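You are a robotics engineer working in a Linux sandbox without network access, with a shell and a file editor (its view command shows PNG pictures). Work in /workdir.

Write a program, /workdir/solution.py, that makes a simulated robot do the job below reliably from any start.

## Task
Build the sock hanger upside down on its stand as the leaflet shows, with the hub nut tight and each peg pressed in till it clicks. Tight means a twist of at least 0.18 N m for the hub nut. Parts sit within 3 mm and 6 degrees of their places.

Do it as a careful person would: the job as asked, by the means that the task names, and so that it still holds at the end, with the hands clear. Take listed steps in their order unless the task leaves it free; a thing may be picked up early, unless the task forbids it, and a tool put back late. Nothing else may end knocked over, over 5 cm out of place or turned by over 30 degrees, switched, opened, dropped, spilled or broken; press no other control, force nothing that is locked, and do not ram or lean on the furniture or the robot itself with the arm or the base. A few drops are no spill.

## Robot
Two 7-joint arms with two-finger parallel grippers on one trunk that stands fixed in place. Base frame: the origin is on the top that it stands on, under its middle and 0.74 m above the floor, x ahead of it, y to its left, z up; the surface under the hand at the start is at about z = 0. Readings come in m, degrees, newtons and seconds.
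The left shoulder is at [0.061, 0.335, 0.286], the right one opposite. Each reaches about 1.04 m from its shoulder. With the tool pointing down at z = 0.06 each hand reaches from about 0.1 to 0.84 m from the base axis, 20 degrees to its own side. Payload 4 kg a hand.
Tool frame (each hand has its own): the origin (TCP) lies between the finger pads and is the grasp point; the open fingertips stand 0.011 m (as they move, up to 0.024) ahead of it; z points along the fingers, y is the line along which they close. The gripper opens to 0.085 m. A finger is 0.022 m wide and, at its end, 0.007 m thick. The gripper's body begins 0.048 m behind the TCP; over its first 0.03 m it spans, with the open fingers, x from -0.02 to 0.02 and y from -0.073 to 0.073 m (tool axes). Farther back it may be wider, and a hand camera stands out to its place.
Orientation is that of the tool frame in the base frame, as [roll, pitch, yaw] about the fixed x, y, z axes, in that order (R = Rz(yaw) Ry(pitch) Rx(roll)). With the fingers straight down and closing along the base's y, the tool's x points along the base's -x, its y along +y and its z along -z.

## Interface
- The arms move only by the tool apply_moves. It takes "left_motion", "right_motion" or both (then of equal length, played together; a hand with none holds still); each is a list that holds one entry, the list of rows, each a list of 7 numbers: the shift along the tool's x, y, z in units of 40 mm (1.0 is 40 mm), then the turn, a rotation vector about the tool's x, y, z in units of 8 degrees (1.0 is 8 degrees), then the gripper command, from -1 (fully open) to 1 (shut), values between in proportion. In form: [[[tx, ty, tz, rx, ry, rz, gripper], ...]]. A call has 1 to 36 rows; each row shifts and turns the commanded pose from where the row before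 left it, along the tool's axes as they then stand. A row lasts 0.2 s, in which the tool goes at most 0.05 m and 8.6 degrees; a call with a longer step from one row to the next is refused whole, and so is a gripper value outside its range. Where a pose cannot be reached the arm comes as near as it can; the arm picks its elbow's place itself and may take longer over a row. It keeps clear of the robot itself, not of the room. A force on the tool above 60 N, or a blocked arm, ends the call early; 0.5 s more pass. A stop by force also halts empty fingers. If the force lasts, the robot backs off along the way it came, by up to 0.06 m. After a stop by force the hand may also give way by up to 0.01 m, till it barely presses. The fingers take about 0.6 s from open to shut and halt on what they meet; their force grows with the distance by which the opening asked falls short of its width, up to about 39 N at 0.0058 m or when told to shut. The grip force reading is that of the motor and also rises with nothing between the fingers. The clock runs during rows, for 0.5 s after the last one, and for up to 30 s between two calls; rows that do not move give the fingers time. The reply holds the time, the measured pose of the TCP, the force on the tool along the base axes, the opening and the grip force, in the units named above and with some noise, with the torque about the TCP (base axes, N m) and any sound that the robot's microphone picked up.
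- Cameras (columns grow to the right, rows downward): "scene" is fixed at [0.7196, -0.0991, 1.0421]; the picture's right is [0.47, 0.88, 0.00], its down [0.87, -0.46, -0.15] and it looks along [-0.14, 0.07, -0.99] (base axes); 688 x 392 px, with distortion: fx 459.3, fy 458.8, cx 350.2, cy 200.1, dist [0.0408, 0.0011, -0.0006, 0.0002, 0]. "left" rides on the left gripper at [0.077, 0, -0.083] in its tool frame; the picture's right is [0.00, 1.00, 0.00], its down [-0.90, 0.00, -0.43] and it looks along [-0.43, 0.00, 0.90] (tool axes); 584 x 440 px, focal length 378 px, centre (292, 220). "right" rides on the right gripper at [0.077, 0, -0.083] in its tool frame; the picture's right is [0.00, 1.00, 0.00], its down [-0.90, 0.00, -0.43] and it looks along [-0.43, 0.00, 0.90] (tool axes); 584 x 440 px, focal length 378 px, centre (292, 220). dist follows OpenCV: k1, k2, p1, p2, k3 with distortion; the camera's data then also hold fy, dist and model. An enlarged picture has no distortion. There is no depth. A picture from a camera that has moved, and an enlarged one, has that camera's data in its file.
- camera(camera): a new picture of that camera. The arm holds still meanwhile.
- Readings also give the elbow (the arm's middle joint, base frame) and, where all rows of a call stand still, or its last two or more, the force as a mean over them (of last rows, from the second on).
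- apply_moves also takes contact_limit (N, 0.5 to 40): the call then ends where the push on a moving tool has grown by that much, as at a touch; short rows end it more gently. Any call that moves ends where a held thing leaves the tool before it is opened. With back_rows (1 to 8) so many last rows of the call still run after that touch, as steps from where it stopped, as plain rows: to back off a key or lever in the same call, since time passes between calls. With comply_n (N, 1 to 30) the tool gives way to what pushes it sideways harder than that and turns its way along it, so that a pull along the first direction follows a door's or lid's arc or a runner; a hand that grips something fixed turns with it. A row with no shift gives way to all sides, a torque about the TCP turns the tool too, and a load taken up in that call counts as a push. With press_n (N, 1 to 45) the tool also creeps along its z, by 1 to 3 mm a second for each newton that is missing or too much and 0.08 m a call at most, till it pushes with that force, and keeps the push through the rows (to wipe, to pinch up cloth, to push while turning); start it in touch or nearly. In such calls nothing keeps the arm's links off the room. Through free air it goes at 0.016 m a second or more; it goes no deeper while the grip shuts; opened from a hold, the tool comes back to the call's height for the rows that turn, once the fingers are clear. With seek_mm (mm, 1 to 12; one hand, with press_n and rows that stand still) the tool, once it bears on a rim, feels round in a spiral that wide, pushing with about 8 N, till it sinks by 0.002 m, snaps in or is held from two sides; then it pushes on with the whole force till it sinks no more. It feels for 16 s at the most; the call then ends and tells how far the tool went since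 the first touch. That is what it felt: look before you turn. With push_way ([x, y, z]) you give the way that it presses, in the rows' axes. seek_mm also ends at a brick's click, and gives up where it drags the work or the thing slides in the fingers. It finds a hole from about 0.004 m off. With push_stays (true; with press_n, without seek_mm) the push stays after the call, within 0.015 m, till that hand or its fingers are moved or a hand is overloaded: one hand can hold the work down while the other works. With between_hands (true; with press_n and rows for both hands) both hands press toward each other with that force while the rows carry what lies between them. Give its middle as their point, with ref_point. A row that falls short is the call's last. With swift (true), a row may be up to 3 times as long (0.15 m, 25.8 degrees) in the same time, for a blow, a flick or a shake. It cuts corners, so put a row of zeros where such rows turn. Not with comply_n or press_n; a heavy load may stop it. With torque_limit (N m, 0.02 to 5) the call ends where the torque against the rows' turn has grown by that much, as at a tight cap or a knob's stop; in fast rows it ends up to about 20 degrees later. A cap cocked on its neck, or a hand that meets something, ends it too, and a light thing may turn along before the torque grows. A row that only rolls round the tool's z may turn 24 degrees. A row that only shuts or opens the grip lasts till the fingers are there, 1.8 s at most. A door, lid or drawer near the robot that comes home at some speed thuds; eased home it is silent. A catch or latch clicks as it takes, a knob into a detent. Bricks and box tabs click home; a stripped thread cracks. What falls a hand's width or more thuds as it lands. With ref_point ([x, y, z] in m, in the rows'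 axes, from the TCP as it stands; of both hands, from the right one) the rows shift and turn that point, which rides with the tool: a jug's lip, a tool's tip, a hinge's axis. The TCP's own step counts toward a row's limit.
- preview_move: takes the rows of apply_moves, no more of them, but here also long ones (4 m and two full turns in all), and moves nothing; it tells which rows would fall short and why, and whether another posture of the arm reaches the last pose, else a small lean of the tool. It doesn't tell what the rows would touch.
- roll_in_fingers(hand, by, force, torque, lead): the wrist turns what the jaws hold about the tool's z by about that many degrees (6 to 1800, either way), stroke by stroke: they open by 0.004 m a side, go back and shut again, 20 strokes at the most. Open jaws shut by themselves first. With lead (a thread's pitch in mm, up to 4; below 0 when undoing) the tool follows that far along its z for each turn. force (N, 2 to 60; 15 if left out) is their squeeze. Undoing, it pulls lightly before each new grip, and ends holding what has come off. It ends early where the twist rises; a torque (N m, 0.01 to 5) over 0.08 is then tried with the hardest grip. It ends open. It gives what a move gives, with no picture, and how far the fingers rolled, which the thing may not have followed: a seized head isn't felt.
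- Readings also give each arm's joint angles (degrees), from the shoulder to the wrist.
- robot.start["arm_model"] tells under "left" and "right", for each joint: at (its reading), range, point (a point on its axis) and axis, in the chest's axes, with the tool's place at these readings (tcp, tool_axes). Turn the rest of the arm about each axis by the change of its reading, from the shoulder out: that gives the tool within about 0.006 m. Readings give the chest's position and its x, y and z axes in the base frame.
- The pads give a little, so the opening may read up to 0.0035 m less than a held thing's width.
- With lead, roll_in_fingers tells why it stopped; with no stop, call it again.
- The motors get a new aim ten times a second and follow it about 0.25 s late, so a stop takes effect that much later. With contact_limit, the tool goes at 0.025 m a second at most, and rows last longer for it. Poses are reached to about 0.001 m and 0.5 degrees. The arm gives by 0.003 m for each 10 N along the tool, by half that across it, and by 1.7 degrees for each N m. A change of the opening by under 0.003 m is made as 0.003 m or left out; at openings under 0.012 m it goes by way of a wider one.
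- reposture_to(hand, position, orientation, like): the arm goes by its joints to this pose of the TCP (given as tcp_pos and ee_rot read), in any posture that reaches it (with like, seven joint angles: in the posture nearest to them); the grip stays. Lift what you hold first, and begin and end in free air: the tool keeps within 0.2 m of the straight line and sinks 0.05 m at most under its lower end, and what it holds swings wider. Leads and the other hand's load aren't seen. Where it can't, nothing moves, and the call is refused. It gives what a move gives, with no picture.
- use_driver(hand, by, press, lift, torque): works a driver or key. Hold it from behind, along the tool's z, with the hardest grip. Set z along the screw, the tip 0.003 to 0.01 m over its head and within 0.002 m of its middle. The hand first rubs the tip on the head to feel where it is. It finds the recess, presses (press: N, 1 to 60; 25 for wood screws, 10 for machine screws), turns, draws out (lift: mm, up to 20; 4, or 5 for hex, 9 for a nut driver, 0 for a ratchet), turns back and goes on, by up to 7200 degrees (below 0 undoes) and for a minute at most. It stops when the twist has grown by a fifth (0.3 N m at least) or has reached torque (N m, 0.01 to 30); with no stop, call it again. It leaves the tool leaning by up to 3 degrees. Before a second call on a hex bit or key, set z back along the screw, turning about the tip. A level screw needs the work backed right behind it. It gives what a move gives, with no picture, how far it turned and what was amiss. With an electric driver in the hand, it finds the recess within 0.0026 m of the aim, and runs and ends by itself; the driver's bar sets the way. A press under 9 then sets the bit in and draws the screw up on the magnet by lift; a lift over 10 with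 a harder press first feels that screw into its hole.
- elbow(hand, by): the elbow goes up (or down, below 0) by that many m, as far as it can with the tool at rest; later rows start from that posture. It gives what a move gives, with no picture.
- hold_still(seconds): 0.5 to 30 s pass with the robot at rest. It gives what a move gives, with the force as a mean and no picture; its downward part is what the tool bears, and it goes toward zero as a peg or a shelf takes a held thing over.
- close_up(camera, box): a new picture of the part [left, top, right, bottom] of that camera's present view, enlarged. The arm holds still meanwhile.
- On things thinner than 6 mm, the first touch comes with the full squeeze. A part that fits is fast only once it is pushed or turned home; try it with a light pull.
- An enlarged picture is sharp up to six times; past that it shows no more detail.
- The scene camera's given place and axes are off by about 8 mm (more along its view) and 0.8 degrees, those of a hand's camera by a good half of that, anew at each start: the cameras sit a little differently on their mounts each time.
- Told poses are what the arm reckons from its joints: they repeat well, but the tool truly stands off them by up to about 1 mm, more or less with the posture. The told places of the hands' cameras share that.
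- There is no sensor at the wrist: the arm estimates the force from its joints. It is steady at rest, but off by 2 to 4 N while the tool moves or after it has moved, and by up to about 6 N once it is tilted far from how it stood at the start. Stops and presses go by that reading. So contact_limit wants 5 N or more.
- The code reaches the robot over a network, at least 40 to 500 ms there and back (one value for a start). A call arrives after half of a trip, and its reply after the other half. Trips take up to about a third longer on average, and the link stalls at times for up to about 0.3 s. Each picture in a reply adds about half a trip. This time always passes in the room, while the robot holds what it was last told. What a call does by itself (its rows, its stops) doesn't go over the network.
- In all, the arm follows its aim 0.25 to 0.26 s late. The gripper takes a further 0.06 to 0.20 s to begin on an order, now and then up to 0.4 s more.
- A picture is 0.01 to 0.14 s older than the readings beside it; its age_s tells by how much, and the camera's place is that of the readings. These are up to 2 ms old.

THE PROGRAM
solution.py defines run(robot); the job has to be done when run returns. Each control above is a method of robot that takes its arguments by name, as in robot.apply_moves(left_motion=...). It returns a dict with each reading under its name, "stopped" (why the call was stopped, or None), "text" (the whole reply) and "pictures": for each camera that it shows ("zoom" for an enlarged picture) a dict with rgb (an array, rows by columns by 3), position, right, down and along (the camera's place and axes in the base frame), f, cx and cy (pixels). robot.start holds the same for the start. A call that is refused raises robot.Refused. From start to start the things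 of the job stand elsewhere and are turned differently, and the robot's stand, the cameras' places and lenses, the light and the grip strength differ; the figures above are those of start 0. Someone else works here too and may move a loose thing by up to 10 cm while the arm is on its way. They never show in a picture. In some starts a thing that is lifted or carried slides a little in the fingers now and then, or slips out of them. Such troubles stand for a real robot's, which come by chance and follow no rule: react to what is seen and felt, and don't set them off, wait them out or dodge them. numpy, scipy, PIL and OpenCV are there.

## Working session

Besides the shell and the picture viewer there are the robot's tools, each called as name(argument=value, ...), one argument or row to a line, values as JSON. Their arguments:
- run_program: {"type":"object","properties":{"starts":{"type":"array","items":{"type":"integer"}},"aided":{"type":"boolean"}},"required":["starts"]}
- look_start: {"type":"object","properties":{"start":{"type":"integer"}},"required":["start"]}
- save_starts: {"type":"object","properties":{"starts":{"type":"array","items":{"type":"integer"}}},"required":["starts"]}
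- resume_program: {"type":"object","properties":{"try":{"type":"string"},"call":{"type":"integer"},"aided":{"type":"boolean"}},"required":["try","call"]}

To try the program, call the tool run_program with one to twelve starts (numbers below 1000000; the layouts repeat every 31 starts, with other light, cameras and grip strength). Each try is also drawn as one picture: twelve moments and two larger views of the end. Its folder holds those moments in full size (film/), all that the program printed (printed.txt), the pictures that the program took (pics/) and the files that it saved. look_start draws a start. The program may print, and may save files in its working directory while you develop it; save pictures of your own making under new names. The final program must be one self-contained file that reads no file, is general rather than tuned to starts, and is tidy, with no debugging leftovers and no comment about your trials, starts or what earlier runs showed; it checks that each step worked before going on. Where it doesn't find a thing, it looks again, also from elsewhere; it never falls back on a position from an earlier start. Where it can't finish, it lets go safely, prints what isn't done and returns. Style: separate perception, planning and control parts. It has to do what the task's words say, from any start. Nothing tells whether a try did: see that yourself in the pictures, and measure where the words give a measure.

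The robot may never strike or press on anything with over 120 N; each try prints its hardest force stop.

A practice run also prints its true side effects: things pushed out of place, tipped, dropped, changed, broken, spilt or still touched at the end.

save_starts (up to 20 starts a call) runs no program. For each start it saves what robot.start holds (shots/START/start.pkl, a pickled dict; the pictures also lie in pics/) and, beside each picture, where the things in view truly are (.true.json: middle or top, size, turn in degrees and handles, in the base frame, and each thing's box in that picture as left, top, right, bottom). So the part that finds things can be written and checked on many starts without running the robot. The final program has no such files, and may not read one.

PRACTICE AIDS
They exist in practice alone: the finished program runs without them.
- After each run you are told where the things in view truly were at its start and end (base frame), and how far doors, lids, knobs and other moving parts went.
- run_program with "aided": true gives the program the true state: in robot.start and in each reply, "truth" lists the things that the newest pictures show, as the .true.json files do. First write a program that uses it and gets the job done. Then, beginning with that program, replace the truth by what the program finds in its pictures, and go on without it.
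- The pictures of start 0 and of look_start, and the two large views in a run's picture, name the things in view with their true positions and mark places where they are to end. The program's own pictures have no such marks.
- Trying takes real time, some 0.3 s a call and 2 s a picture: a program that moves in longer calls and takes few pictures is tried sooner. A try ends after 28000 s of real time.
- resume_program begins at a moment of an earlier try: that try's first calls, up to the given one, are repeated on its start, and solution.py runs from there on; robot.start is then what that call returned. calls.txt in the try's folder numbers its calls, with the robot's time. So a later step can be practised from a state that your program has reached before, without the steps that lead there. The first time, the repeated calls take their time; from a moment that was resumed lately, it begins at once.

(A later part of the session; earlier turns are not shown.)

```bash
cd /workdir; cat src/d_planning.py
```

```text
# =============================================================================
# Planning
# =============================================================================

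STANDOFF = 28 * MM
RELEASE, RECEIVE = 14 * MM, 18 * MM
HIGH = 0.36


@dataclass
class Bench:
    """What is known of the table: where things stand, what lies loose and what is fitted."""

    board: np.ndarray
    leaflet: np.ndarray
    hub: np.ndarray
    loose: list = field(default_factory=list)
    fitted: dict = field(default_factory=dict)

    def ground(self):
        return GROUND.at(self.board)

    def screens(self):
        """What stands up from the table and may hide a part."""
        return [STAND.at(self.board), EASEL.at(self.leaflet)]

    def fixed(self):
        return Solid.union([self.ground(), TRUNK] + self.screens() + [part.solid() for part in self.fitted.values()])

    def obstacles(self, but=None):
        return Solid.union([self.fixed()] + [part.solid() for part in self.loose if part is not but])

    def seat(self, kind, index):
        if kind in PEG_HOLES:
            return peg_seat(self.fitted[ARM, index].pose, kind)
        return seat_on(self.hub, kind, index)

    def move_hanger(self, change):
        self.hub = change @ self.hub
        for part in self.fitted.values():
            part.pose = change @ part.pose

    def note(self, view, found):
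        """Takes the parts found in a view in place of those that it should have shown."""
        screens = self.screens() + [part.solid() for part in self.fitted.values()]

        def in_full_view(part):
            points = apply(part.level_frame(), np.outer((-0.4, 0, 0.4), (part.kind.footprint[0], 0, 0)))
            return view.shows(points, screens).all() and angle_between(view.eye - points[1], UP) < 45

        kept = [part for part in self.loose if not in_full_view(part)]
        self.loose = kept + [part for part in found if in_full_view(part) or not any(
            old.kind is part.kind and spacing_on_plan(old.pose, part.pose) < 40 * MM for old in kept)]


class Reach:
    """Where one arm can bring its tool with the elbow up, and how its last joint then stands."""

    def __init__(self, start, side):
        model = start["arm_model"][side]
        shoulder, elbow, wrist = np.array(model["point"])[[1, 3, 5]]
        self.shoulder = start["chest position"] + shoulder @ np.array(start["chest axes"])
        self.upper, self.fore, self.hand = np.linalg.norm([elbow - shoulder, wrist - elbow, model["tcp"] - wrist], axis=1)
        wrist_axis, roll_axis = np.array(model["axis"])[5:] @ np.array(model["tool_axes"]).T
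        self.roll_sense = np.sign(roll_axis[2])
        self.roll_zero = model["at"][6] + self.roll_sense * yaw_of(wrist_axis)

    def joints_at(self, tool):
        """Places of the elbow and the wrist."""
        wrist = tool[:3, 3] - self.hand * tool[:3, 2]
        span, way = np.linalg.norm(wrist - self.shoulder), unit(wrist - self.shoulder)
        along = (span ** 2 + self.upper ** 2 - self.fore ** 2) / (2 * span)
        rise = np.sqrt(max(self.upper ** 2 - along ** 2, 0.0))
        return self.shoulder + along * way + rise * unit(UP - way * way[2]), wrist

    def strain(self, tool):
        """0 for an easy pose, up to 1 at the limit of the arm."""
        elbow, wrist = self.joints_at(tool)
        span = np.linalg.norm(wrist - self.shoulder) / (self.upper + self.fore)
        return float(max(ramp(span, 0.86, 0.98), ramp(span, 0.48, 0.37),
                         ramp(angle_between(wrist - elbow, tool[:3, 2]), 95, 115)))

    def roll(self, tool):
        elbow, wrist = self.joints_at(tool)
        return wrap(self.roll_zero - self.roll_sense * yaw_of(np.cross(wrist - elbow, tool[:3, 2]) @ tool[:3, :3]))

    def effort(self, tool, roll_now):
        """A cost for going to a pose: its strain, the way to roll and a last joint near its limit."""
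        strain, roll = self.strain(tool), self.roll(tool)
        return np.inf if strain >= 1 else 2 * strain + abs(roll - roll_now) / 180 + 1.5 * ramp(abs(roll), 140, 175)

    def extra_roll(self, start, goal, roll_now):
        """A whole turn, if the last joint cannot take the short way round from start to goal; else 0."""
        rolls = [self.roll(tool) for tool in [start] + glide(start, goal)]
        roll = roll_now + wrap(np.diff(rolls)).sum()
        return -360 * self.roll_sense * round((roll - rolls[-1]) / 360) * (abs(roll) > 168)


def glide(start, goal, extra_roll=0.0, step=48 * MM, most_turn=8.4):
    """Poses, one for each row, on the straight way from start to goal."""
    swing = unit(np.cross(start[:3, 2], goal[:3, 2])) * angle_between(start[:3, 2], goal[:3, 2])
    roll = yaw_of(goal[:3, 0] @ (twist([0, 0, 0, *swing]) @ start)[:3, :3]) + extra_roll
    count = int(np.ceil(max(distance(start, goal) / step, np.hypot(np.linalg.norm(swing), roll) / most_turn, 1)))
    return [pose(start[:3, 3] + share * (goal - start)[:3, 3],
                 (twist([0, 0, 0, *swing * share]) @ start @ turn("z", roll * share))[:3, :3])
            for share in np.arange(1, count + 1) / count]


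def at_height(tool, height):
    return shift(z=max(height - tool[2, 3], 0.0)) @ tool


def plan_route(start, goal, body, obstacles, reach, roll_now):
    """Poses from start to goal that keep the body (given in the tool's frame) off the obstacles.

    The way is straight if it can be; else it backs out, crosses at some height and comes in again.
    """
    def clearance(tool):
        return obstacles.near(tool[:3, 3], 0.4).gap(body.at(tool))

    at_start, at_goal = clearance(start), clearance(goal)

    def shortfall(tool):
        wanted = min(18 * MM, at_start + 0.15 * distance(tool, start), at_goal + 0.15 * distance(tool, goal))
        return max(wanted - 1.5 * MM - clearance(tool), 5 * MM * (reach.strain(tool) >= 1), 0.0)

    options, extra_roll = [], reach.extra_roll(start, goal, roll_now)
    for out, back, height in itertools.product((0, 0.05, 0.11), (0, 0.05, 0.11), (-1, 0, 0.16, 0.2, 0.25, 0.31, HIGH)):
        first, last = start @ shift(z=-out), goal @ shift(z=-back)
        height = height if height < 0 else max(height, first[2, 3], last[2, 3])
        corners = [start, first, at_height(first, height), at_height(last, height), last, goal]
        options.append([leg for leg in zip(corners, corners[1:], (0, 0, extra_roll, 0, 0))
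                        if leg[2] or not np.allclose(leg[0], leg[1], atol=1e-5)])
    best, least = [], np.inf
    for legs in sorted(options, key=lambda legs: sum(distance(a, b) + 0.03 for a, b, _ in legs)):
        worst = 0.0
        for tool in (tool for leg in legs for tool in glide(*leg, step=24 * MM)):
            worst = max(worst, shortfall(tool))
            if worst >= least:
                break
        if worst < least:
            best, least = legs, worst
        if least == 0:
            break
    return [tool for leg in best for tool in glide(*leg) + [leg[1]]] or [goal]


def plan_look(spot, yaws, reach, roll_now, bench, rise=0.12):
    """A tool pose from which the hand camera sees a spot, or None. The first yaws are preferred."""
    obstacles = bench.obstacles()
    screens = Solid.union(bench.screens() + [part.solid() for part in bench.fitted.values()])
    around = spot + np.array([(0, 0, 0)] + [0.025 * heading(yaw) for yaw in range(0, 360, 60)])
    toward_shoulder = unit((reach.shoulder - spot) * [1, 1, 0])
    options = []
    for (rank, yaw), higher, lean in itertools.product(enumerate(yaws), (0, 0.04, 0.08, 0.13), (0, 20)):
        way = unit(-UP - np.tan(np.radians(lean)) * toward_shoulder)
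        tool = frame(spot - way * (rise + higher), way, heading(yaw))
        hidden = screens.hides(around, (tool @ CAMERA_ON_TOOL)[:3, 3]).mean()
        options.append((reach.effort(tool, roll_now) + 0.7 * (rank // 2) + 15 * higher + lean / 15 + 4 * hidden, tool))
    return next((tool for cost, tool in sorted(options, key=lambda option: option[0])
                 if cost < np.inf and obstacles.gap(gripper(FULL_OPENING).at(tool)) > 15 * MM), None)


# ----- Grasps -----

@dataclass
class Grasp:
    tool: np.ndarray
    opening: float
    load: Load
    cost: float


def grip_sites(part):
    """Where the jaws may be laid on a part: a frame (z into it, y across it), the width, a cost."""
    place = part.pose
    if part.kind is NUT:
        site, width = (tool_down((0, 0, 9 * MM), 0), NUT.width) if place[2, 2] > 0 else (shift(z=2 * MM), 58 * MM)
        return [(place @ site @ turn("z", yaw), width, 0.0) for yaw in range(0, 180, 30)]
    length, usual_top, other_top = (0, 2, 1) if part.kind is ARM else (2, 0, 1)
    top = usual_top if abs(place[2, usual_top]) > abs(place[2, other_top]) else other_top
    middle = frame(place[:3, 3], -np.sign(place[2, top]) * place[:3, top], place[:3, length])
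    if part.kind is ARM:
        width = ARM.width if top == usual_top else 12 * MM
        return [(middle @ shift(x=x * MM, z=-1 * MM), width, abs(x) / 30) for x in (0, 12, -12, 26, -26, 40, -40, 54, -54)]
    width = part.kind.width if top == usual_top else 15 * MM
    across = [(middle @ shift(x=x * MM), width, abs(x - 7) / 15) for x in (7, 3, 10, -4, -12, -20, -28)]
    lengthwise = [(middle @ turn("z", 90) @ shift(x=x * MM), 2 * PEG_HALF_LENGTH, 1 + abs(x) / 6) for x in (0, 4, -4, 7, -7)]
    return across + lengthwise + [(middle @ shift(x=27 * MM), 16.5 * MM, 3.0)]


def is_ready(load):
    """Whether a part is held so that it can be fitted."""
    most_shift, most_tilt = load.kind.leeway
    offsets = [load.in_hand @ grip for grip in load.kind.grips]
    return any(np.hypot(*offset[:2, 3]) <= most_shift and abs(offset[2, 3]) <= most_shift + 3 * MM
               and angle_between(offset[:3, 2], UP) <= most_tilt and offset[0, 0] > 0.8 for offset in offsets)


def taking_poses(load):
    """Poses, in the holding tool's frame, from which the other hand can take the load ready to be fitted."""
    holder = Solid.union([gripper(load.width), gripper(load.width + RELEASE)])
    taker = Solid.union([gripper(load.kind.width), gripper(load.kind.width + RECEIVE)])
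    return [tool for tool in (load.in_hand @ grip for grip in load.kind.grips)
            if angle_between(tool[:3, 2], UP) > 50 and holder.gap(taker.at(tool)) > 0.5 * MM]


def detour_cost(load):
    """What a hold costs in further handling."""
    if is_ready(load):
        return 0.0
    if taking_poses(load):
        return 0.0 if load.kind in PEG_HOLES else 6.0
    return 9.0


def plan_grasp(part, obstacles, reach, roll_now, failed=(), judge=detour_cost, most_cost=np.inf):
    """The best grasp of a loose part that leaves the fingers some room, or None.

    The tool may pitch about its closing line, and lean across a narrow part, which then rolls
    into line with the pads.
    """
    obstacles = obstacles.near(part.pose[:3, 3], 0.25)
    with_part = Solid.union([obstacles, part.solid()])
    stances = []
    for (site, width, cost), flip, pitch, lean in itertools.product(
            grip_sites(part), (0, 180), (0, 14, -14, 28, -28), (0, 10, -10, 19, -19)):
        if lean and width > ARM.width:
            continue
        tilted = turn("y", pitch) @ shift(z=-fingertip(width))
        square, stance = (site @ turn("z", flip) @ turn("x", by) @ tilted for by in (0, lean))
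        cost += abs(pitch) / 14 + abs(lean) / 6 + angle_between(stance[:3, 2], -UP) / 30 + reach.effort(stance, roll_now)
        cost += 3 * sum(distance(stance, tool) < 9 * MM and angle(stance, tool) < 8 for tool in failed)
        stances.append((cost, stance, inverse(square) @ part.pose, width))
    best = None
    for cost, stance, in_hand, width in sorted(stances, key=lambda option: option[0]):
        if cost >= most_cost:
            break
        if obstacles.gap(gripper(width + 4 * MM).at(shift(z=4 * MM) @ stance @ shift(z=-1.5 * MM))) < 1.2 * MM:
            continue
        cost += judge(Load(part.kind, shift(z=-4 * MM) @ in_hand, width))
        for depth, slack in itertools.product((4.5, 2.5, 0.5, -1.5), (14, 9, 6, 4)):
            total = cost + (4.5 - depth) ** 2 / 12
            if total + (5 - min(slack / 2, 5)) ** 2 / 2 >= most_cost:
                continue
            tool, opening = stance @ shift(z=depth * MM), width + slack * MM
            jaws = gripper(opening)
            room = min(with_part.gap(jaws.at(shift(z=4 * MM) @ tool)) / MM, 5.0)
            total += (5 - room) ** 2 / 2
            if (room >= 1.2 and total < most_cost and obstacles.gap(gripper(width).at(tool)) > 0.5 * MM
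                    and all(with_part.gap(jaws.at(tool @ shift(z=-back * MM))) > 0.5 * MM for back in (0, 15, 35, 60))):
                best, most_cost = Grasp(tool, opening, Load(part.kind, shift(z=-depth * MM) @ in_hand, width), total), total
    return best


def beyond_board(point, board):
    """How far a point lies outside the board's outline; below 0 inside."""
    return float((np.abs(apply(inverse(board), point))[:2] - SLAB.max(axis=0)[:2]).max())


def plan_drag(part, bench, reach, roll_now):
    """Where to set the shut fingers on a hemmed-in part, and the shift that draws it clear; or None."""
    level, solid = part.level_frame(), part.solid()
    fixed, obstacles = bench.fixed().near(level[:3, 3], 0.35), bench.obstacles(but=part).near(level[:3, 3], 0.35)
    sides = obstacles.some(obstacles.corners[..., 2].max(axis=1) > solid.corners[..., 2].min() + 5 * MM)
    snug = min(fixed.gap(solid.at(shift(z=3 * MM))), 0.0) - 0.5 * MM
    pulls = []
    for yaw, length in itertools.product(range(0, 360, 15), (14, 30, 50, 75)):
        pull = heading(yaw) * length * MM
        outside = beyond_board(level[:3, 3] + pull, bench.board)
        if (outside < max(22 * MM, beyond_board(level[:3, 3], bench.board)) and all(
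                fixed.gap(solid.at(pose(pull * share + 3 * MM * UP))) > snug for share in (0.15, 0.3, 0.5, 0.75, 1))):
            freedom = min(sides.gap(solid.at(pose(pull))), 50 * MM) / MM
            pulls.append((length / 8 - freedom + 25 * ramp(outside, -25 * MM, 10 * MM), pull))
    top = min(solid.corners[..., 2].max(), level[2, 3] + 15 * MM) - level[2, 3]
    for _, pull in sorted(pulls, key=lambda option: option[0])[:12]:
        touches = []
        for along, yaw, lean in itertools.product((0, 0.2, -0.2), range(0, 360, 30), (0, 15, 30)):
            way = unit(-UP - np.tan(np.radians(lean)) * unit(pull))
            tip = apply(level, (along * part.kind.footprint[0], 0, top))
            tool = frame(tip - way * fingertip(0), way, heading(yaw))
            touches.append((reach.effort(tool, roll_now) + lean / 10 + 4 * abs(along), tool))
        for cost, tool in sorted(touches, key=lambda option: option[0]):
            stops = [tool @ shift(z=-STANDOFF)] + [pose(pull * share) @ tool for share in (0, 0.5, 1)]
            if cost < np.inf and all(fixed.gap(gripper(0).at(shift(z=6 * MM) @ stop)) > 4 * MM for stop in stops):
                return tool, pull
    return None


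def plan_put_aside(load, bench, reach, roll_now, next_reaches):
    """A tool pose that lays the load on a free spot of the board, where one of next_reaches gets it; or None."""
    obstacles = Solid.union([bench.obstacles(), HANGER.at(bench.board @ HUB_ON_BOARD)])
    sides = obstacles.some(obstacles.corners[..., 2].max(axis=1) > bench.board[2, 3] + BOARD_TOP + 4 * MM)
    holds = [lie @ inverse(load.in_hand) for lie in load.kind.lies]
    hold = min(holds, key=lambda tool: tool[2, 2])
    if angle_between(hold[:3, 2], -UP) > 45:
        hold = tool_down((0, 0, 0), 0) @ shift(*-load.in_hand[:3, 3])
    solid = load.kind.solid.at(hold @ load.in_hand)
    rise = BOARD_TOP - solid.corners[..., 2].min()
    spots = apply(bench.board, [(x, y, rise) for x in np.arange(-0.3, 0.31, 0.02) for y in np.arange(-0.12, 0.121, 0.02)])
    options = []
    for spot in spots[sides.ranges(spots).min(axis=0) > 18 * MM]:
        next_strain = min(other.strain(tool_down(spot, 0)) for other in next_reaches)
        for place in (flat_pose(spot, yaw) for yaw in range(0, 360, 45)):
            cost = reach.effort(place @ hold, roll_now) + 2 * next_strain + 20 * (next_strain > 0.9)
            if cost < np.inf:
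                cost += 8 * ramp(sides.near(spot, 0.12).gap(solid.at(place)), 50 * MM, 0)
                options.append((cost + 4 * ramp(beyond_board(spot, bench.board), -75 * MM, -25 * MM) ** 2, place @ hold))
    jaws = gripper(min(load.width + RELEASE, FULL_OPENING))
    return next((tool for _, tool in sorted(options, key=lambda option: option[0])
                 if all(sides.gap(jaws.at(tool @ shift(z=-back))) > 6 * MM for back in (0, 0.03, 0.06))), None)


def plan_handover(load, giver, taker, giver_roll, taker_roll, here, bench):
    """The giver's tool pose and the taker's relative to it, low over the board; or None.

    The two tools form a V, each on the side of its own shoulder.
    """
    obstacles = bench.obstacles()
    giving = Solid.union([gripper(load.width + RELEASE), load.kind.solid.at(load.in_hand)])
    taking = gripper(load.kind.width + RECEIVE)
    options = []
    for other in taking_poses(load):
        vee = frame(load.in_hand[:3, 3], unit(UP + other[:3, 2] + [1e-3, 0, 0]), UP - other[:3, 2])
        for along, height, swing in itertools.product((-0.22, -0.11, 0, 0.11, 0.22), (0.1, 0.15, 0.2, 0.25), (0, 25, -25)):
            place = tool_down(apply(bench.board, (along, 0, height)), yaw_of(taker.shoulder - giver.shoulder) + swing)
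            tool = place @ inverse(vee)
            cost = giver.effort(tool, giver_roll) + taker.effort(tool @ other, taker_roll)
            options.append((cost + 8 * height + 4 * spacing_on_plan(place, here) + abs(swing) / 40, tool, other))
    return next(((tool, other) for cost, tool, other in sorted(options, key=lambda option: option[0])
                 if cost < np.inf and all(obstacles.gap(body.at(place @ shift(z=-back))) > 20 * MM for back in (0, 0.07)
                                          for body, place in ((giving, tool), (taking, tool @ other)))), None)
```

```bash
cd /workdir; cat src/e_control.py
```

```text
# =============================================================================
# Control
# =============================================================================

class Mishap(Exception):
    """A step went wrong in a way that another attempt may mend."""


class Unfinished(Exception):
    """The job cannot be finished."""


class Link:
    """The robot's controls and its newest readings."""

    def __init__(self, robot):
        self.robot, self.readings, self.sounds = robot, dict(robot.start), ""

    def call(self, control, **arguments):
        try:
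            reply = getattr(self.robot, control)(**arguments)
        except self.robot.Refused as refusal:
            raise Mishap(f"{control} was refused: {refusal}") from refusal
        self.readings.update(reply)
        self.sounds += str(reply.get("heard") or "")
        return reply


class Hand:
    """One arm with its gripper and camera. aim is the pose that it was last told to take."""

    ROW_SHIFT, ROW_TURN, MOST_ROWS = 40 * MM, 8.0, 36
    GIVE = 0.55 * MM  # for each newton
    REST_POSTURE = (0.0, 30.0, -20.0, 80.0, 0.0, 70.0)

    def __init__(self, link, side):
        self.link, self.side = link, side
        self.reach = Reach(link.robot.start, side)
        self.lens = View(link.robot.start["pictures"][side])
        self.correction = SAME
        self.aim, self.opening, self.load = self.tool, self.gap, None

    def reading(self, name):
        return self.link.readings[f"{self.side}_{name}"]

    @property
    def tool(self):
        return pose(self.reading("tcp_pos"), Rotation.from_euler("xyz", self.reading("ee_rot"), degrees=True).as_matrix())

    @property
    def gap(self):
        return min(self.reading("finger_gap"), FULL_OPENING)

    @property
    def roll(self):
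        return self.reading("joint angles")[6]

    def held(self):
        return Part(self.load.kind, self.tool @ self.load.in_hand)

    def body(self):
        """The gripper and its load, in the tool's frame."""
        if self.load:
            return Solid.union([gripper(self.load.width), self.load.kind.solid.at(self.load.in_hand)])
        return Solid.union([gripper(self.gap), gripper(self.opening)])

    # ----- Pictures -----

    def view(self):
        return View(self.link.call("camera", camera=self.side)["pictures"][self.side], self.correction, self.gap)

    def zoom(self, points, margin=12 * MM):
        """An enlarged picture that holds the points."""
        local = apply(inverse(self.tool @ CAMERA_ON_TOOL @ self.correction), np.reshape(points, (-1, 3)))
        pixels, size = self.lens.pixels(local), np.array(self.lens.tones.shape[1::-1])
        spans = np.ptp(pixels, axis=0) + 2 * margin * self.lens.focal / max(local[:, 2].min(), 0.05)
        half = size / 2 * np.clip((spans / size).max(), 1 / 5, 1)
        middle = np.clip((pixels.min(axis=0) + pixels.max(axis=0)) / 2, half, size - half)
        frame_box = [int(value) for value in (*(middle - half), *(middle + half))]
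        picture = self.link.call("close_up", camera=self.side, box=frame_box)["pictures"]["zoom"]
        return View(picture, self.correction, self.gap)

    # ----- Motion -----

    def play(self, poses, **options):
        """Runs the tool through the poses, one row each. Returns why it stopped early, or None."""
        scale = [self.ROW_SHIFT] * 3 + [self.ROW_TURN] * 3
        rows = [[*(untwist(inverse(before) @ after) / scale).tolist(), float(1 - 2 * self.opening / FULL_OPENING)]
                for before, after in zip([self.aim] + poses, poses)]
        for first in range(0, len(rows), self.MOST_ROWS):
            last = min(first + self.MOST_ROWS, len(rows))
            stopped = self.link.call("apply_moves", **{f"{self.side}_motion": [rows[first:last]]}, **options)["stopped"]
            self.aim = self.tool if stopped else poses[last - 1]
            if self.load and self.gap < 3 * MM:
                raise Mishap(f"the {self.load.kind.name} slipped out of the {self.side} hand")
            if stopped:
                return stopped
        return None

    def is_at(self, goal, most_shift=2.5 * MM, most_turn=1.5):
        return distance(self.tool, goal) < most_shift and angle(self.tool, goal) < most_turn

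    def slide(self, goal, exact=False):
        """A short straight move through free air."""
        self.play(glide(self.aim, goal) + [goal])
        if not (self.is_at(goal, 0.6 * MM, 0.8) if exact else self.is_at(goal)):
            self.aim = self.tool
            self.play(glide(self.aim, goal) + [goal])
        if not self.is_at(goal, 5 * MM, 3):
            self.aim = self.tool
            raise Mishap(f"the {self.side} hand was held up")

    def travel(self, goal, obstacles, opening=None):
        """A move on a planned route. If the arm falls short, it tries again from another posture."""
        if opening is not None:
            self.opening = opening
        for attempt in range(4):
            if attempt == 2:
                self.change_posture(at_height(goal, HIGH), obstacles)
            self.play(plan_route(self.aim, goal, self.body(), obstacles, self.reach, self.roll))
            if self.is_at(goal):
                return
            self.aim = self.tool
        raise Mishap(f"the {self.side} hand cannot get to its place")

    def change_posture(self, goal, obstacles):
        """Rises, then goes to a high pose by the joints, in the usual elbow-up posture."""
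        top = at_height(self.aim, HIGH)
        self.play(plan_route(self.aim, top, self.body(), obstacles, self.reach, self.roll))
        self.link.call("reposture_to", hand=self.side, position=goal[:3, 3].tolist(),
                       orientation=Rotation.from_matrix(goal[:3, :3]).as_euler("xyz", degrees=True).tolist(),
                       like=[*self.REST_POSTURE, float(np.clip(self.reach.roll(goal), -170, 170))])
        self.aim = self.tool

    def feel(self, goal, near_enough=2 * MM):
        """Goes toward goal until it touches something. Returns how far it stayed short."""
        way = unit(goal[:3, 3] - self.aim[:3, 3])
        for limit in (6, 7):
            stopped = self.play(glide(self.aim, goal) + [goal], contact_limit=limit)
            short = float((goal - self.tool)[:3, 3] @ way)
            if not stopped or short < near_enough:
                break
        return short

    def press(self, force, way, **options):
        """Pushes along a direction, then eases off. Returns whether something was heard to click home."""
        unloaded = np.array(self.reading("ft_force"))
        self.link.sounds = ""
        self.play([self.aim] * 5, press_n=force, push_way=(way @ self.aim[:3, :3]).tolist(), **options)
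        for _ in range(3):
            push = float((unloaded - self.reading("ft_force")) @ way)
            if push < 3:
                break
            self.aim = self.tool
            self.play(glide(self.aim, pose(-way * push * self.GIVE) @ self.aim))
        self.aim = self.tool
        return "snap" in self.link.sounds or "click" in self.link.sounds

    def turn_against(self, degrees, torque):
        """Turns about the tool's axis until the twist has grown by torque. Returns whether it did."""
        return bool(self.play(glide(self.aim, self.aim @ turn("z", degrees), most_turn=2), torque_limit=torque))

    # ----- Fingers -----

    def set_opening(self, opening):
        self.opening = float(np.clip(opening, 0, FULL_OPENING))
        self.play([self.aim])

    def shut_on(self, width):
        """Shuts the jaws. Returns whether something of about that width is between them."""
        self.set_opening(0)
        return -4.5 * MM < self.gap - width < 3.5 * MM

    def release(self):
        self.load = None
        self.set_opening(self.gap + RELEASE)
```

```bash
cd /workdir; sed -n 1,330p src/f_job.py
```

```text
# =============================================================================
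# The job
# =============================================================================

PARKING = (0.45, 0.42, 0.33)
UNSEEN = Solid([box(-2000, 2000, -2000, 2000, -50, 275)])
HUB_PLAY = 5.0
NUT_TORQUE, THREAD_PITCH_MM = 0.4, 1.25
PEG_FORCES = (34, 38, 42)
HOVER = {ARM: 30 * MM, NUT: 85 * MM, YELLOW_PEG: 32 * MM, RED_PEG: 32 * MM}
SURE = 0.5
"""The least share of its edges that a part must show to count as found."""


class Job:
    def __init__(self, robot):
        self.link = Link(robot)
        self.hands = [Hand(self.link, side) for side in ("left", "right")]
        self.bench, self.boards = None, {}
        self.failed_grasps, self.setbacks = [], []
        self.next_hands = self.hands
        self.nut_tight = False

    def build(self):
        self.persist(self.find_the_bench)
        for hand in self.hands:
            self.persist(self.calibrate, hand)
        self.persist(self.clear_the_stand, attempts=14)
        self.persist(self.turn_hub_to_its_stop)
        self.fit_all(ARM, recheck=True)
        self.fit_all(NUT)
        self.persist(self.tighten_nut)
        for kind in PEG_HOLES:
            self.fit_all(kind)
        self.persist(self.check_the_hanger)

    def persist(self, step, *arguments, attempts=8):
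        """Runs a step, and after a mishap runs it again with empty hands."""
        for _ in range(attempts):
            try:
                self.empty_hands()
                return step(*arguments)
            except Mishap as mishap:
                last = mishap
                print(f"Trying again: {mishap}.")
        raise Unfinished(str(last))

    def left_to_do(self):
        fitted = self.bench.fitted if self.bench else {}
        counts = {kind: kind.count - sum(key[0] is kind for key in fitted) for kind in KINDS}
        return ([f"fit {count} x {kind.name}" for kind, count in counts.items() if count]
                + ["tighten the hub nut"] * (not self.nut_tight))

    # ----- The two hands -----

    def partner(self, hand):
        return self.hands[hand is self.hands[0]]

    def obstacles(self):
        return self.bench.obstacles() if self.bench else UNSEEN

    def parking_pose(self, hand):
        place = np.multiply(PARKING, (1, np.sign(hand.reach.shoulder[1]), 1))
        return min((tool_down(place, yaw) for yaw in range(0, 360, 10)), key=lambda tool: hand.reach.effort(tool, hand.roll))

    def park(self, hand):
        goal = self.parking_pose(hand)
        if distance(hand.aim, goal) > 0.01:
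            other = self.partner(hand)
            hand.travel(goal, Solid.union([self.obstacles(), other.body().at(other.tool)]))
        if hand.reading("joint angles")[1] < -10:
            hand.change_posture(at_height(goal, HIGH), self.obstacles())

    def hand_for(self, spot):
        """The hand that works most easily over a spot, with the other one out of its way."""
        hand = min(self.hands, key=lambda hand: np.linalg.norm(hand.reach.shoulder - spot) + 0.3 * np.linalg.norm(hand.aim[:3, 3] - spot))
        self.park(self.partner(hand))
        return hand

    def empty_hands(self):
        for hand in self.hands:
            if hand.load and hand.gap < 3 * MM:
                below = flat_pose([*hand.held().pose[:2, 3], 19 * MM], 0)
                self.bench.loose.append(Part(hand.load.kind, below @ hand.load.kind.lies[0], 0.6))
                hand.release()
        for hand in self.hands:
            if hand.load:
                self.park(self.partner(hand))
                self.put_aside(hand)

    def let_go(self):
        """Lays down whatever is held and takes both hands away."""
        self.next_hands = self.hands
        for step in [self.empty_hands] * 2 + [lambda hand=hand: self.park(hand) for hand in self.hands]:
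            try:
                step()
            except Mishap as mishap:
                print(f"While letting go: {mishap}.")

    # ----- Finding things -----

    def scene_view(self):
        for hand in self.hands:
            self.park(hand)
        return View(self.link.call("camera", camera="scene")["pictures"]["scene"])

    def find_the_bench(self):
        view = self.scene_view()
        board, score = find_board(view)
        for hand in self.hands:
            if score < SURE:
                hand.travel(tool_down((0.5, 0.4 * hand.reach.shoulder[1], 0.45), 180), UNSEEN)
                view = hand.view()
                board, score = find_board(view)
        if score < SURE:
            raise Mishap("the work board was not found")
        leaflet, _ = find_leaflet(view, board)
        level = flat_pose([*board[:2, 3], 0], yaw_of(board[:3, 0]))
        self.bench = Bench(level, level @ inverse(board) @ leaflet, level @ HUB_ON_BOARD)
        self.note_scene(view, board)

    def note_scene(self, view, board_as_seen):
        view.pose = self.bench.board @ inverse(board_as_seen) @ view.pose
        self.note(view)

    def note(self, view):
        bench = self.bench
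        bench.note(view, find_parts(view, bench.board, [EASEL.at(bench.leaflet)], bench.fitted.values()))

    def calibrate(self, hand):
        """Looks at the stand from four sides, to learn where it is and how the hand's camera sits."""
        bench = self.bench
        self.park(self.partner(hand))
        over = bench.hub[:3, 3] + 0.125 * UP
        middle = min(range(0, 360, 10), key=lambda yaw: abs(hand.reach.roll(tool_down(over, yaw))))
        tools = sorted((tool_down(over, middle + side) for side in (-90, 0, 90)),
                       key=lambda tool: abs(hand.reach.roll(tool) - 90 * np.sign(hand.roll)))
        way = unit(-UP + 0.5 * unit((over - hand.reach.shoulder) * [1, 1, 0]))
        views = []
        for tool in tools + [frame(bench.hub[:3, 3] - 0.135 * way, way, tools[-1][:3, 0])]:
            hand.travel(tool, bench.obstacles(), FULL_OPENING)
            views.append(hand.view())
        correction, board, hub, score = calibrate(views, bench.board)
        if score < SURE:
            raise Mishap(f"the {hand.side} camera did not find the stand")
        change = board @ inverse(bench.board)
        for part in bench.loose:
            part.pose = change @ part.pose
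        bench.board, bench.leaflet, bench.hub = board, change @ bench.leaflet, hub
        hand.correction, self.boards[hand] = correction, board

    def look_at(self, hand, spot, yaws=range(0, 360, 45), rise=0.12):
        bench = self.bench
        tool = plan_look(spot, yaws, hand.reach, hand.roll, bench, rise)
        if tool is None:
            raise Mishap(f"the {hand.side} hand finds no place to look from")
        hand.travel(tool, bench.obstacles(), FULL_OPENING)
        view = hand.view()
        board, score = fit_pose([view], BOARD, self.boards[hand], (1, 1, 0.5, 0, 0, 0.2), FINE,
                                [part.solid() for part in bench.fitted.values()])
        bench.board = board if score > SURE else self.boards[hand]
        self.note(view)
        return view

    def search(self, kind):
        """Looks for a missing part with the scene camera, then close by with the hands' cameras."""
        bench = self.bench
        view = self.scene_view()
        self.note_scene(view, fit_pose([view], BOARD, bench.board, (15, 15, 12, 0.7, 0.7, 1), (20, 14, 10, 7, 5, 4, 3))[0])
        for x, y in [(0, 0), (0, -0.1), (0.1, 0), (0, 0.1), (-0.1, 0)] + list(itertools.product((-0.4, -0.24, 0.24, 0.4), (-0.1, 0.12))):
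            if self.candidates(kind):
                return
            spot = apply(bench.board, (x, y, BOARD_TOP))
            hand = self.hand_for(spot)
            if plan_look(spot, range(0, 360, 45), hand.reach, hand.roll, bench, 0.2) is not None:
                self.look_at(hand, spot, rise=0.2)
        if not self.candidates(kind):
            raise Mishap(f"no loose {kind.name} was found")

    def setbacks_at(self, part, hand=None):
        return sum(kind is part.kind and spacing_on_plan(place, part.pose) < 25 * MM and hand in (None, who)
                   for kind, place, who in self.setbacks)

    def candidates(self, kind):
        return [part for part in self.bench.loose if part.kind is kind and self.setbacks_at(part) < 2 + 4 * (part.score > 0.7)]

    def choose(self, parts, wanted_hands):
        """The easiest of the parts to go for, and the hand to do it."""
        def cost(hand, part):
            spot = part.pose[:3, 3]
            way = unit(-UP + 0.4 * unit((spot - hand.reach.shoulder) * [1, 1, 0]))
            upright, leaning = (hand.reach.strain(frame(spot, z, (1, 0, 0))) for z in (-UP, way))
            return (3 * upright + 30 * (min(upright, leaning) > 0.95) + 4 * (hand not in wanted_hands) - 5 * part.score
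                    + 2 * self.setbacks_at(part, hand) + 2 * np.linalg.norm(hand.reach.shoulder - spot))

        hand, part = min(itertools.product(self.hands, parts), key=lambda pair: cost(*pair))
        self.park(self.partner(hand))
        return hand, part

    def inspect(self, hand, part):
        """Finds a part again from close by, and with it what lies round it."""
        bench, kind = self.bench, part.kind
        self.setbacks.append((kind, part.pose, hand))
        for _ in range(3):
            level = part.level_frame()
            yaws = range(0, 360, 45) if kind is NUT else [yaw_of(level[:3, 0]) + by for by in (0, 180, 90, 270, 45, 225, 135, 315)]
            view = self.look_at(hand, level[:3, 3], yaws)
            near = sorted((other for other in bench.loose if other.kind is kind and other is not part),
                          key=lambda other: spacing_on_plan(other.pose, level))
            if not near or not 45 * MM < spacing_on_plan(near[0].pose, level) < 0.14 or part in bench.loose:
                break
            part = near[0]
        close = [other for other in bench.loose if spacing_on_plan(other.pose, level) < (other.kind.footprint[0] + kind.footprint[0]) / 2 + 20 * MM]
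        views = [view, hand.zoom(apply(level, box(-50, 50, -50, 50, 0, 0)), kind.footprint[0] / 5)]
        bench.loose = [other for other in bench.loose if other not in close]
        found = self.settle(views, close)
        if not any(other.kind is kind for other in found) and spacing_on_plan(level, bench.hub) < 0.18:
            found = self.settle(views, [other for other in find_parts(view, bench.board, [], bench.fitted.values(), 0.092)
                                        if other.kind is kind and spacing_on_plan(other.pose, bench.hub) < 0.14])
        found = [other for other in found if other.kind is kind]
        if not found:
            raise Mishap(f"the {kind.name} is not where it was seen")
        return min(found, key=lambda other: spacing_on_plan(other.pose, level))

    def settle(self, views, rough_parts):
        """Locates rough parts exactly and enters those that prove real. Returns them."""
        bench, found = self.bench, []
        screens = [STAND.at(bench.board)] + [part.solid() for part in bench.fitted.values()]
        for part in sorted((locate(views, rough, bench.fixed(), screens) for rough in rough_parts), key=lambda part: -part.score):
            if part.score > SURE and all(other.solid().gap(part.solid()) > -5 * MM for other in found + list(bench.fitted.values())):
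                found.append(part)
        bench.loose += found
        return found

    # ----- Handling -----

    def pick(self, hand, part, judge=detour_cost):
        """Grasps a located part and lifts it. One that is hemmed in is drawn clear instead."""
        bench = self.bench
        obstacles = bench.obstacles(but=part)
        grasp = plan_grasp(part, obstacles, hand.reach, hand.roll, self.failed_grasps, judge, most_cost=19)
        if grasp is None or grasp.cost - judge(grasp.load) > 10:
            drag = plan_drag(part, bench, hand.reach, hand.roll)
            if drag:
                self.drag(hand, part, *drag)
                raise Mishap(f"the {part.kind.name} had to be drawn clear first")
        if grasp is None:
            raise Mishap(f"the {hand.side} hand finds no grasp on the {part.kind.name}")
        tool = self.approach(hand, part, grasp.tool, grasp.opening)
        self.failed_grasps.append(tool)
        short = hand.feel(tool)
        if short > 3.5 * MM or not hand.shut_on(grasp.load.width):
            hand.set_opening(grasp.opening)
            hand.slide(tool @ shift(z=-STANDOFF))
            raise Mishap(f"the fingers missed the {part.kind.name}")
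        self.failed_grasps.pop()
        bench.loose.remove(part)
        hand.load = Load(part.kind, shift(z=short) @ grasp.load.in_hand, grasp.load.width)
        hand.slide(hand.aim @ shift(z=-STANDOFF))

    def approach(self, hand, part, tool, opening):
        """Stops short of a tool pose on a part and looks once more. Returns that pose, corrected."""
        hand.travel(tool @ shift(z=-STANDOFF), self.obstacles(), opening)
        view = hand.zoom(part.solid().corners)
        seen, score = fit_pose([view], part.kind.shape, part.pose, (2, 2, 0.3, 0, 0, 2 * (part.kind is not NUT)), FINE,
                               [STAND.at(self.bench.board)] + [other.solid() for other in self.bench.fitted.values()], SAME)
        if score < 0.42 or distance(seen, part.pose) > 4 * MM:
            raise Mishap(f"the {part.kind.name} has moved")
        tool, part.pose = seen @ inverse(part.pose) @ tool, seen
        hand.slide(tool @ shift(z=-0.6 * STANDOFF), exact=True)
        return tool

    def drag(self, hand, part, tool, pull):
        hand.travel(tool @ shift(z=-STANDOFF), self.obstacles(), 0.0)
        if hand.feel(tool @ shift(z=5 * MM), 9 * MM) < 12 * MM:
            down = shift(z=-4 * hand.GIVE) @ hand.aim
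            hand.play([down] + glide(down, pose(pull) @ down, step=6 * MM), contact_limit=20)
            part.pose = pose(pull) @ part.pose
        hand.slide(hand.aim @ shift(z=-STANDOFF))

    def put_aside(self, hand):
        """Lays the load on a free spot, from where it can be grasped anew."""
        bench = self.bench
        tool = plan_put_aside(hand.load, bench, hand.reach, hand.roll, [other.reach for other in self.next_hands])
        if tool is None:
            raise Mishap(f"there is no room to lay down the {hand.load.kind.name}")
        hand.travel(shift(z=STANDOFF) @ tool, bench.obstacles())
        hand.feel(shift(z=-12 * MM) @ tool, 16 * MM)
        bench.loose.append(hand.held())
        hand.release()
        hand.slide(hand.aim @ shift(z=-STANDOFF))

    def check_load(self, hand, view):
        load, score = fit_load(view, hand.tool, hand.load)
        if score < 0.45:
            raise Mishap(f"the {load.kind.name} does not sit in the {hand.side} hand as it should")
        hand.load = load

    def hand_over(self, giver, taker):
        bench = self.bench
        plan = plan_handover(giver.load, giver.reach, taker.reach, giver.roll, taker.roll, giver.aim, bench)
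        if plan is None:
            raise Mishap(f"the {giver.load.kind.name} needs another grip")
        tool, planned = plan
        giver.travel(tool, bench.obstacles())
        self.check_load(giver, giver.zoom(giver.held().solid().corners))
        kind, options = giver.load.kind, taking_poses(giver.load)
        if not options or angle(min(options, key=lambda option: angle(option, planned)), planned) > 35:
            raise Mishap(f"the {kind.name} has slid too far to be passed over")
        grip = giver.tool @ min(options, key=lambda option: angle(option, planned))
        taker.travel(grip @ shift(z=-40 * MM), Solid.union([bench.obstacles(), giver.body().at(giver.tool)]), kind.width + RECEIVE)
        if taker.feel(grip) > 4 * MM or not taker.shut_on(kind.width):
            taker.set_opening(kind.width + RECEIVE)
            taker.slide(grip @ shift(z=-60 * MM))
            raise Mishap(f"the {taker.side} hand missed the {kind.name}")
        taker.load = Load(kind, inverse(taker.tool) @ giver.held().pose, kind.width)
        giver.release()
        giver.slide(giver.aim @ shift(z=-60 * MM))
        self.park(giver)

    def fetch(self, kind, index):
        """Returns a hand that holds a part of that kind, ready for its seat."""
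        seat = self.bench.seat(kind, index)
        strains = {hand: hand.reach.strain(shift(z=HOVER[kind]) @ seat @ kind.grips[0]) for hand in self.hands}
        fitters = [hand for hand in self.hands if strains[hand] <= max(0.8, min(strains.values()))]
        self.next_hands = [self.partner(hand) for hand in fitters] if kind in PEG_HOLES else fitters
        if not self.candidates(kind):
            self.search(kind)
```

```bash
cd /workdir; sed -n 331,640p src/f_job.py
```

```text
        hand, part = self.choose(self.candidates(kind), self.next_hands)
        self.pick(hand, self.inspect(hand, part), detour_cost if hand in self.next_hands else lambda load: 0.0)
        if is_ready(hand.load) and hand in fitters:
            return hand
        if self.partner(hand) not in fitters:
            raise Mishap(f"the {kind.name} needs another grip")
        self.hand_over(hand, self.partner(hand))
        return self.partner(hand)

    def clear_the_stand(self):
        """Moves aside the pegs and the nut if the finished arms would hem them in."""
        bench, passed = self.bench, []
        self.next_hands = self.hands

        def hemmed_in(part, most_cost):
            obstacles = Solid.union([bench.fixed(), HANGER.at(bench.board @ HUB_ON_BOARD)])
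            return not any(plan_grasp(part, obstacles, hand.reach, 0.0, most_cost=most_cost) for hand in self.hands)

        while True:
            doubtful = [part for kind in (NUT, *PEG_HOLES) for part in self.candidates(kind)
                        if spacing_on_plan(part.pose, bench.hub) < 0.19
                        and all(spacing_on_plan(part.pose, place) > 12 * MM for place in passed)
                        and any(hemmed_in(Part(kind, part.level_frame() @ turn("z", end) @ kind.lies[0]), 3.5) for end in (0, 180))]
            if not doubtful:
                return
            hand, part = self.choose(doubtful, self.hands)
            part = self.inspect(hand, part)
            if hemmed_in(part, 5.0):
                self.pick(hand, part, lambda load: 0.0)
                self.put_aside(hand)
                part = bench.loose[-1]
            passed.append(part.pose)

    # ----- Fitting -----

    def hanger_yaw(self):
        """How far the hub is turned from its stand, counterclockwise."""
        return wrap(yaw_of(self.bench.hub[:3, 0]) - yaw_of((self.bench.board @ HUB_ON_BOARD)[:3, 0]), 90)

    def refit_hub(self, view, hidden_by=()):
        bench = self.bench
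        screens = [part.solid() for part in bench.fitted.values()] + list(hidden_by)
        hub, score = max((fit_pose([view], HUB, bench.hub @ turn("z", by), (2, 2, 0.3, 0, 0, 2), NEAR, screens)
                          for by in (0, -4, 4)), key=lambda fit: fit[1] - angle(fit[0], bench.hub) / 60)
        if score < 0.35:
            raise Mishap("the hub was not made out")
        bench.hub = hub

    def over_hub(self, hand, height):
        """The easiest upright tool pose on the hub's axis, with the jaws between the arms."""
        tools = [self.bench.hub @ tool_down((0, 0, height), yaw) for yaw in range(45, 360, 90)]
        return min(tools, key=lambda tool: hand.reach.effort(tool, 0.5 * hand.roll))

    def turn_hub_to_its_stop(self):
        """Takes up the hub's play in its stand, so that tightening the nut will not twist it under the arms."""
        bench = self.bench
        hand = self.hand_for(bench.hub[:3, 3])
        tool = self.over_hub(hand, 12 * MM + fingertip(8 * MM))
        hand.travel(shift(z=STANDOFF) @ tool, bench.obstacles(), 30 * MM)
        self.refit_hub(hand.zoom(HUB.solid.at(bench.hub).corners))
        tool = self.over_hub(hand, 12 * MM + fingertip(8 * MM))
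        hand.slide(shift(z=12 * MM) @ tool, exact=True)
        if hand.feel(tool) < 3 * MM and hand.shut_on(8 * MM):
            hand.turn_against(self.hanger_yaw() + HUB_PLAY + 2, 0.25)
        hand.set_opening(30 * MM)
        hand.slide(shift(z=STANDOFF) @ hand.aim)
        self.refit_hub(hand.zoom(HUB.solid.at(bench.hub).corners))

    def fit_all(self, kind, recheck=False):
        for _ in range(3):
            for index in range(kind.count):
                if (kind, index) not in self.bench.fitted:
                    self.persist(self.fit, kind, index, attempts=12)
                    print(f"Fitted {kind.name} {index + 1} of {kind.count}.")
            if not recheck or self.persist(self.check_the_arms):
                return
        raise Unfinished("the arms do not stay on their pins")

    def fit(self, kind, index):
        if kind in PEG_HOLES and abs(self.hanger_yaw()) > 1.5:
            self.straighten()
        hand = self.fetch(kind, index)
        seat_it = {ARM: self.lay_arm, NUT: self.start_nut}.get(kind, self.press_peg)
        for attempt in range(3):
            if seat_it(hand, index, self.line_up(hand, index), attempt):
                self.setbacks = []
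                return
        raise Mishap(f"the {kind.name} does not go onto its seat")

    def seat_for(self, hand, index):
        """The seat of the held part; of a round part's seats, the one easiest for the arm."""
        kind = hand.load.kind
        turns = {ARM: [0], NUT: range(0, 360, 15)}.get(kind, (0, 180))
        seat, roll = self.bench.seat(kind, index), 0.0 if kind is NUT else hand.roll
        return min((seat @ turn("z", by) for by in turns),
                   key=lambda place: min(hand.reach.effort(place @ inverse(hand.load.in_hand), roll), 9) + angle(place, hand.held().pose) / 900)

    def line_up(self, hand, index):
        """Hovers over the seat and sees it and the held part in one picture. Returns the tool pose that seats it."""
        bench, kind = self.bench, hand.load.kind
        seat = self.seat_for(hand, index)
        on_seat = inverse(bench.seat(kind, index)) @ seat
        hand.travel(shift(z=HOVER[kind]) @ seat @ inverse(hand.load.in_hand), bench.obstacles())
        if kind in PEG_HOLES:
            below = apply(seat, box(-35, 35, -35, 35, 30, 30))
        else:
            below = HUB.solid.at(bench.hub).corners.reshape(-1, 3)
        view = hand.zoom(np.vstack([below, hand.held().solid().corners.reshape(-1, 3)]), 5 * MM)
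        self.check_load(hand, view)
        if not is_ready(hand.load):
            raise Mishap(f"the {kind.name} has slid in the fingers")
        if kind in PEG_HOLES:
            self.refit_arm(view, index, [hand.held().solid()])
        else:
            self.refit_hub(view, [hand.held().solid()])
        return bench.seat(kind, index) @ on_seat @ inverse(hand.load.in_hand)

    def refit_arm(self, view, index, hidden_by=()):
        """Follows a fastened arm, and with it the whole hanger."""
        bench = self.bench
        arm = bench.fitted[ARM, index]
        screens = [part.solid() for part in bench.fitted.values() if part.kind is not ARM] + list(hidden_by)
        for by in (0, -2.5, 2.5, -5, 5):
            guess = bench.hub @ turn("z", by) @ inverse(bench.hub) @ arm.pose
            seen, score = fit_pose([view], ARM.shape, guess, (2, 2, 0.2, 0, 0, 1), NEAR[1:], screens)
            if score > 0.55:
                bench.move_hanger(seen @ inverse(arm.pose))
                return
        raise Mishap("the arm was not made out")

    def sighting(self, view, kind, seat, spread, but=None):
        """A part as it is seen near its seat."""
        screens = [part.solid() for part in self.bench.fitted.values() if part is not but]
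        return Part(kind, *fit_pose([view], kind.shape, seat, spread, NEAR[1:], screens))

    def arm_on_pin(self, view, index):
        """Enters the arm at that pin as fitted if it lies true, else as loose. Returns whether it is fitted."""
        bench = self.bench
        bench.fitted.pop((ARM, index), None)
        seat = bench.seat(ARM, index)
        arm = self.sighting(view, ARM, seat, (2, 2, 2, 1, 2, 2))
        if arm.score > SURE and distance(arm.pose, seat) < 2.5 * MM and angle(arm.pose, seat) < 3:
            bench.fitted[ARM, index] = Part(ARM, flat_pose([*arm.pose[:2, 3], seat[2, 3]], yaw_of(arm.pose[:3, 0])))
        else:
            bench.loose.append(arm)
        return (ARM, index) in bench.fitted

    def lay_arm(self, hand, index, tool, attempt):
        bench = self.bench
        hand.slide(shift(z=15 * MM) @ tool, exact=True)
        if hand.feel(shift(z=-2 * MM) @ tool, 4 * MM) > 5.5 * MM:
            hand.slide(shift(z=HOVER[ARM]) @ tool)
            return False
        hand.release()
        hand.slide(shift(z=45 * MM) @ tool)
        view = hand.zoom(np.vstack([apply(bench.seat(ARM, index), ARM_BODY), apply(bench.hub, box(-36, 36, -36, 36, 0, 0))]), 5 * MM)
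        if not self.arm_on_pin(view, index):
            raise Mishap("the arm does not lie true on its pin")
        return True

    def view_of_hanger(self):
        hand = self.hand_for(self.bench.hub[:3, 3])
        hand.travel(self.over_hub(hand, 0.15), self.bench.obstacles(), FULL_OPENING)
        return hand.view()

    def check_the_arms(self):
        view = self.view_of_hanger()
        self.refit_hub(view)
        return all([self.arm_on_pin(view, index) for index in range(ARM.count)])

    def start_nut(self, hand, index, tool, attempt):
        """Sets the nut on the stud and gives it its first turns."""
        tool = NUT_ON_STUD @ inverse(NUT_ON_HUB) @ tool
        hand.slide(shift(z=8 * MM) @ tool, exact=True)
        hand.feel(shift(z=-4 * MM) @ tool, 6 * MM)
        hand.load = None
        self.screw(hand)
        nut = self.nut_on_stud(hand)
        if nut is None:
            raise Mishap("the nut did not take the thread")
        self.bench.fitted[NUT, index] = nut
        return True

    def screw(self, hand):
        """Turns the nut by up to two turns. Returns whether it came tight."""
        reply = self.link.call("roll_in_fingers", hand=hand.side, by=720, torque=NUT_TORQUE, lead=THREAD_PITCH_MM)
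        hand.aim, hand.opening = hand.tool, hand.gap
        return "twist" in (reply["stopped"] or "")

    def nut_on_stud(self, hand):
        """Lifts the open fingers and looks. Returns the nut if it sits square on the stud."""
        bench = self.bench
        hand.set_opening(NUT.width + 2 * RELEASE)
        hand.slide(shift(z=30 * MM) @ hand.aim)
        bench.fitted.pop((NUT, 0), None)
        seat = bench.hub @ NUT_ON_HUB @ shift(z=3 * MM)
        nut = self.sighting(hand.zoom(NUT.solid.at(seat).corners), NUT, seat, (1.5, 1.5, 4, 2, 2, 0))
        if nut.score > SURE and spacing_on_plan(nut.pose, seat) < 3 * MM and angle_between(nut.pose[:3, 2], UP) < 4:
            bench.fitted[NUT, 0] = nut
            return nut
        bench.loose.append(Part(NUT, nut.pose, 0.8))
        return None

    def straddle_nut(self, hand):
        nut = self.bench.fitted[NUT, 0].pose
        tool = pose(nut[:3, 3] + NUT.grips[0][:3, 3], self.over_hub(hand, 0.04)[:3, :3])
        hand.travel(shift(z=STANDOFF) @ tool, self.bench.obstacles(), NUT.width + RELEASE)
        hand.slide(shift(z=18 * MM) @ tool, exact=True)
        if hand.feel(tool) > 4 * MM:
            hand.slide(shift(z=STANDOFF) @ tool)
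            raise Mishap("the fingers missed the nut")

    def tighten_nut(self):
        bench = self.bench
        for _ in range(6):
            if (NUT, 0) not in bench.fitted:
                self.fit(NUT, 0)
            hand = self.hand_for(bench.hub[:3, 3])
            self.straddle_nut(hand)
            tight = self.screw(hand) and hand.shut_on(NUT.width) and hand.turn_against(25, NUT_TORQUE)
            nut = self.nut_on_stud(hand)
            if tight and nut and nut.pose[2, 3] - bench.seat(NUT, 0)[2, 3] < 3 * MM:
                self.nut_tight = True
                print("The hub nut is tight.")
                return self.straighten()
        raise Mishap("the nut does not come tight")

    def straighten(self):
        """Turns the fastened hanger by its nut until the arms lie along the stand."""
        bench = self.bench
        hand = self.hand_for(bench.hub[:3, 3])
        for _ in range(4):
            hand.travel(self.over_hub(hand, 0.11), bench.obstacles(), 60 * MM)
            view = hand.view()
            screens = [part.solid() for part in bench.fitted.values() if part.kind is not ARM]
            hub, score = max((fit_pose([view], CROSS, bench.hub @ turn("z", by), (1, 1, 0.3, 0, 0, 2), NEAR, screens)
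                              for by in (0, -3, 3)), key=lambda fit: fit[1])
            if score < SURE:
                raise Mishap("the arms were not made out")
            bench.move_hanger(hub @ inverse(bench.hub))
            if abs(self.hanger_yaw()) < 0.8:
                return
            self.straddle_nut(hand)
            if hand.shut_on(NUT.width):
                by = self.hanger_yaw()
                hand.turn_against(by, 0.15)
                bench.move_hanger(bench.hub @ turn("z", -by) @ inverse(bench.hub))
            hand.release()
            hand.slide(shift(z=STANDOFF) @ hand.aim)

    def peg_height(self, view, kind, index, seat):
        """How far a peg stands above its seat; None if none is seen there."""
        peg = max((self.sighting(view, kind, shift(z=rise * MM) @ seat, (0.4, 0.4, 3, 1, 1, 6), self.bench.fitted.get((kind, index)))
                   for rise in (0, 5, 9)), key=lambda peg: peg.score)
        return peg.pose[2, 3] - seat[2, 3] if peg.score > 0.4 else None

    def press_peg(self, hand, index, tool, attempt):
        bench, kind = self.bench, hand.load.kind
        seat = tool @ hand.load.in_hand
        around = np.vstack([kind.solid.at(seat).corners.reshape(-1, 3), apply(seat, box(-30, 30, -30, 30, 30, 30))])
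        hand.slide(shift(z=PEG_STEM + 5 * MM) @ tool, exact=True)
        hand.feel(tool, PEG_STEM + 2 * MM)
        if not hand.press(PEG_FORCES[attempt], -UP, seek_mm=4):
            height = self.peg_height(hand.zoom(around), kind, index, seat)
            if height is None or height > 2 * MM:
                hand.slide(shift(z=HOVER[kind]) @ tool)
                return False
            hand.press(PEG_FORCES[-1], -UP)
        hand.release()
        hand.slide(shift(z=40 * MM) @ tool)
        view = hand.zoom(around)
        on_arm = inverse(bench.fitted[ARM, index].pose) @ seat
        self.refit_arm(view, index, [kind.solid.at(seat)])
        seat = bench.fitted[ARM, index].pose @ on_arm
        height = self.peg_height(view, kind, index, seat)
        if height is None or height > 3 * MM:
            bench.loose.append(Part(kind, seat, 0.6))
            raise Mishap(f"the {kind.name} is not in its hole")
        bench.fitted[kind, index] = Part(kind, seat)
        return True

    def check_the_hanger(self):
        self.straighten()
        view = self.view_of_hanger()
        for (kind, index), part in list(self.bench.fitted.items()):
            if self.sighting(view, kind, part.pose, (1.5, 1.5, 1.5, 1, 1, 3), part).score < 0.3:
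                print(f"The {kind.name} {index + 1} could not be confirmed in the last picture.")


def run(robot):
    job = Job(robot)
    try:
        job.build()
        print("The sock hanger is built.")
    except Unfinished as reason:
        print(f"Stopped because {reason}. Not done: {', '.join(job.left_to_do()) or 'the last check'}.")
    job.let_go()
```

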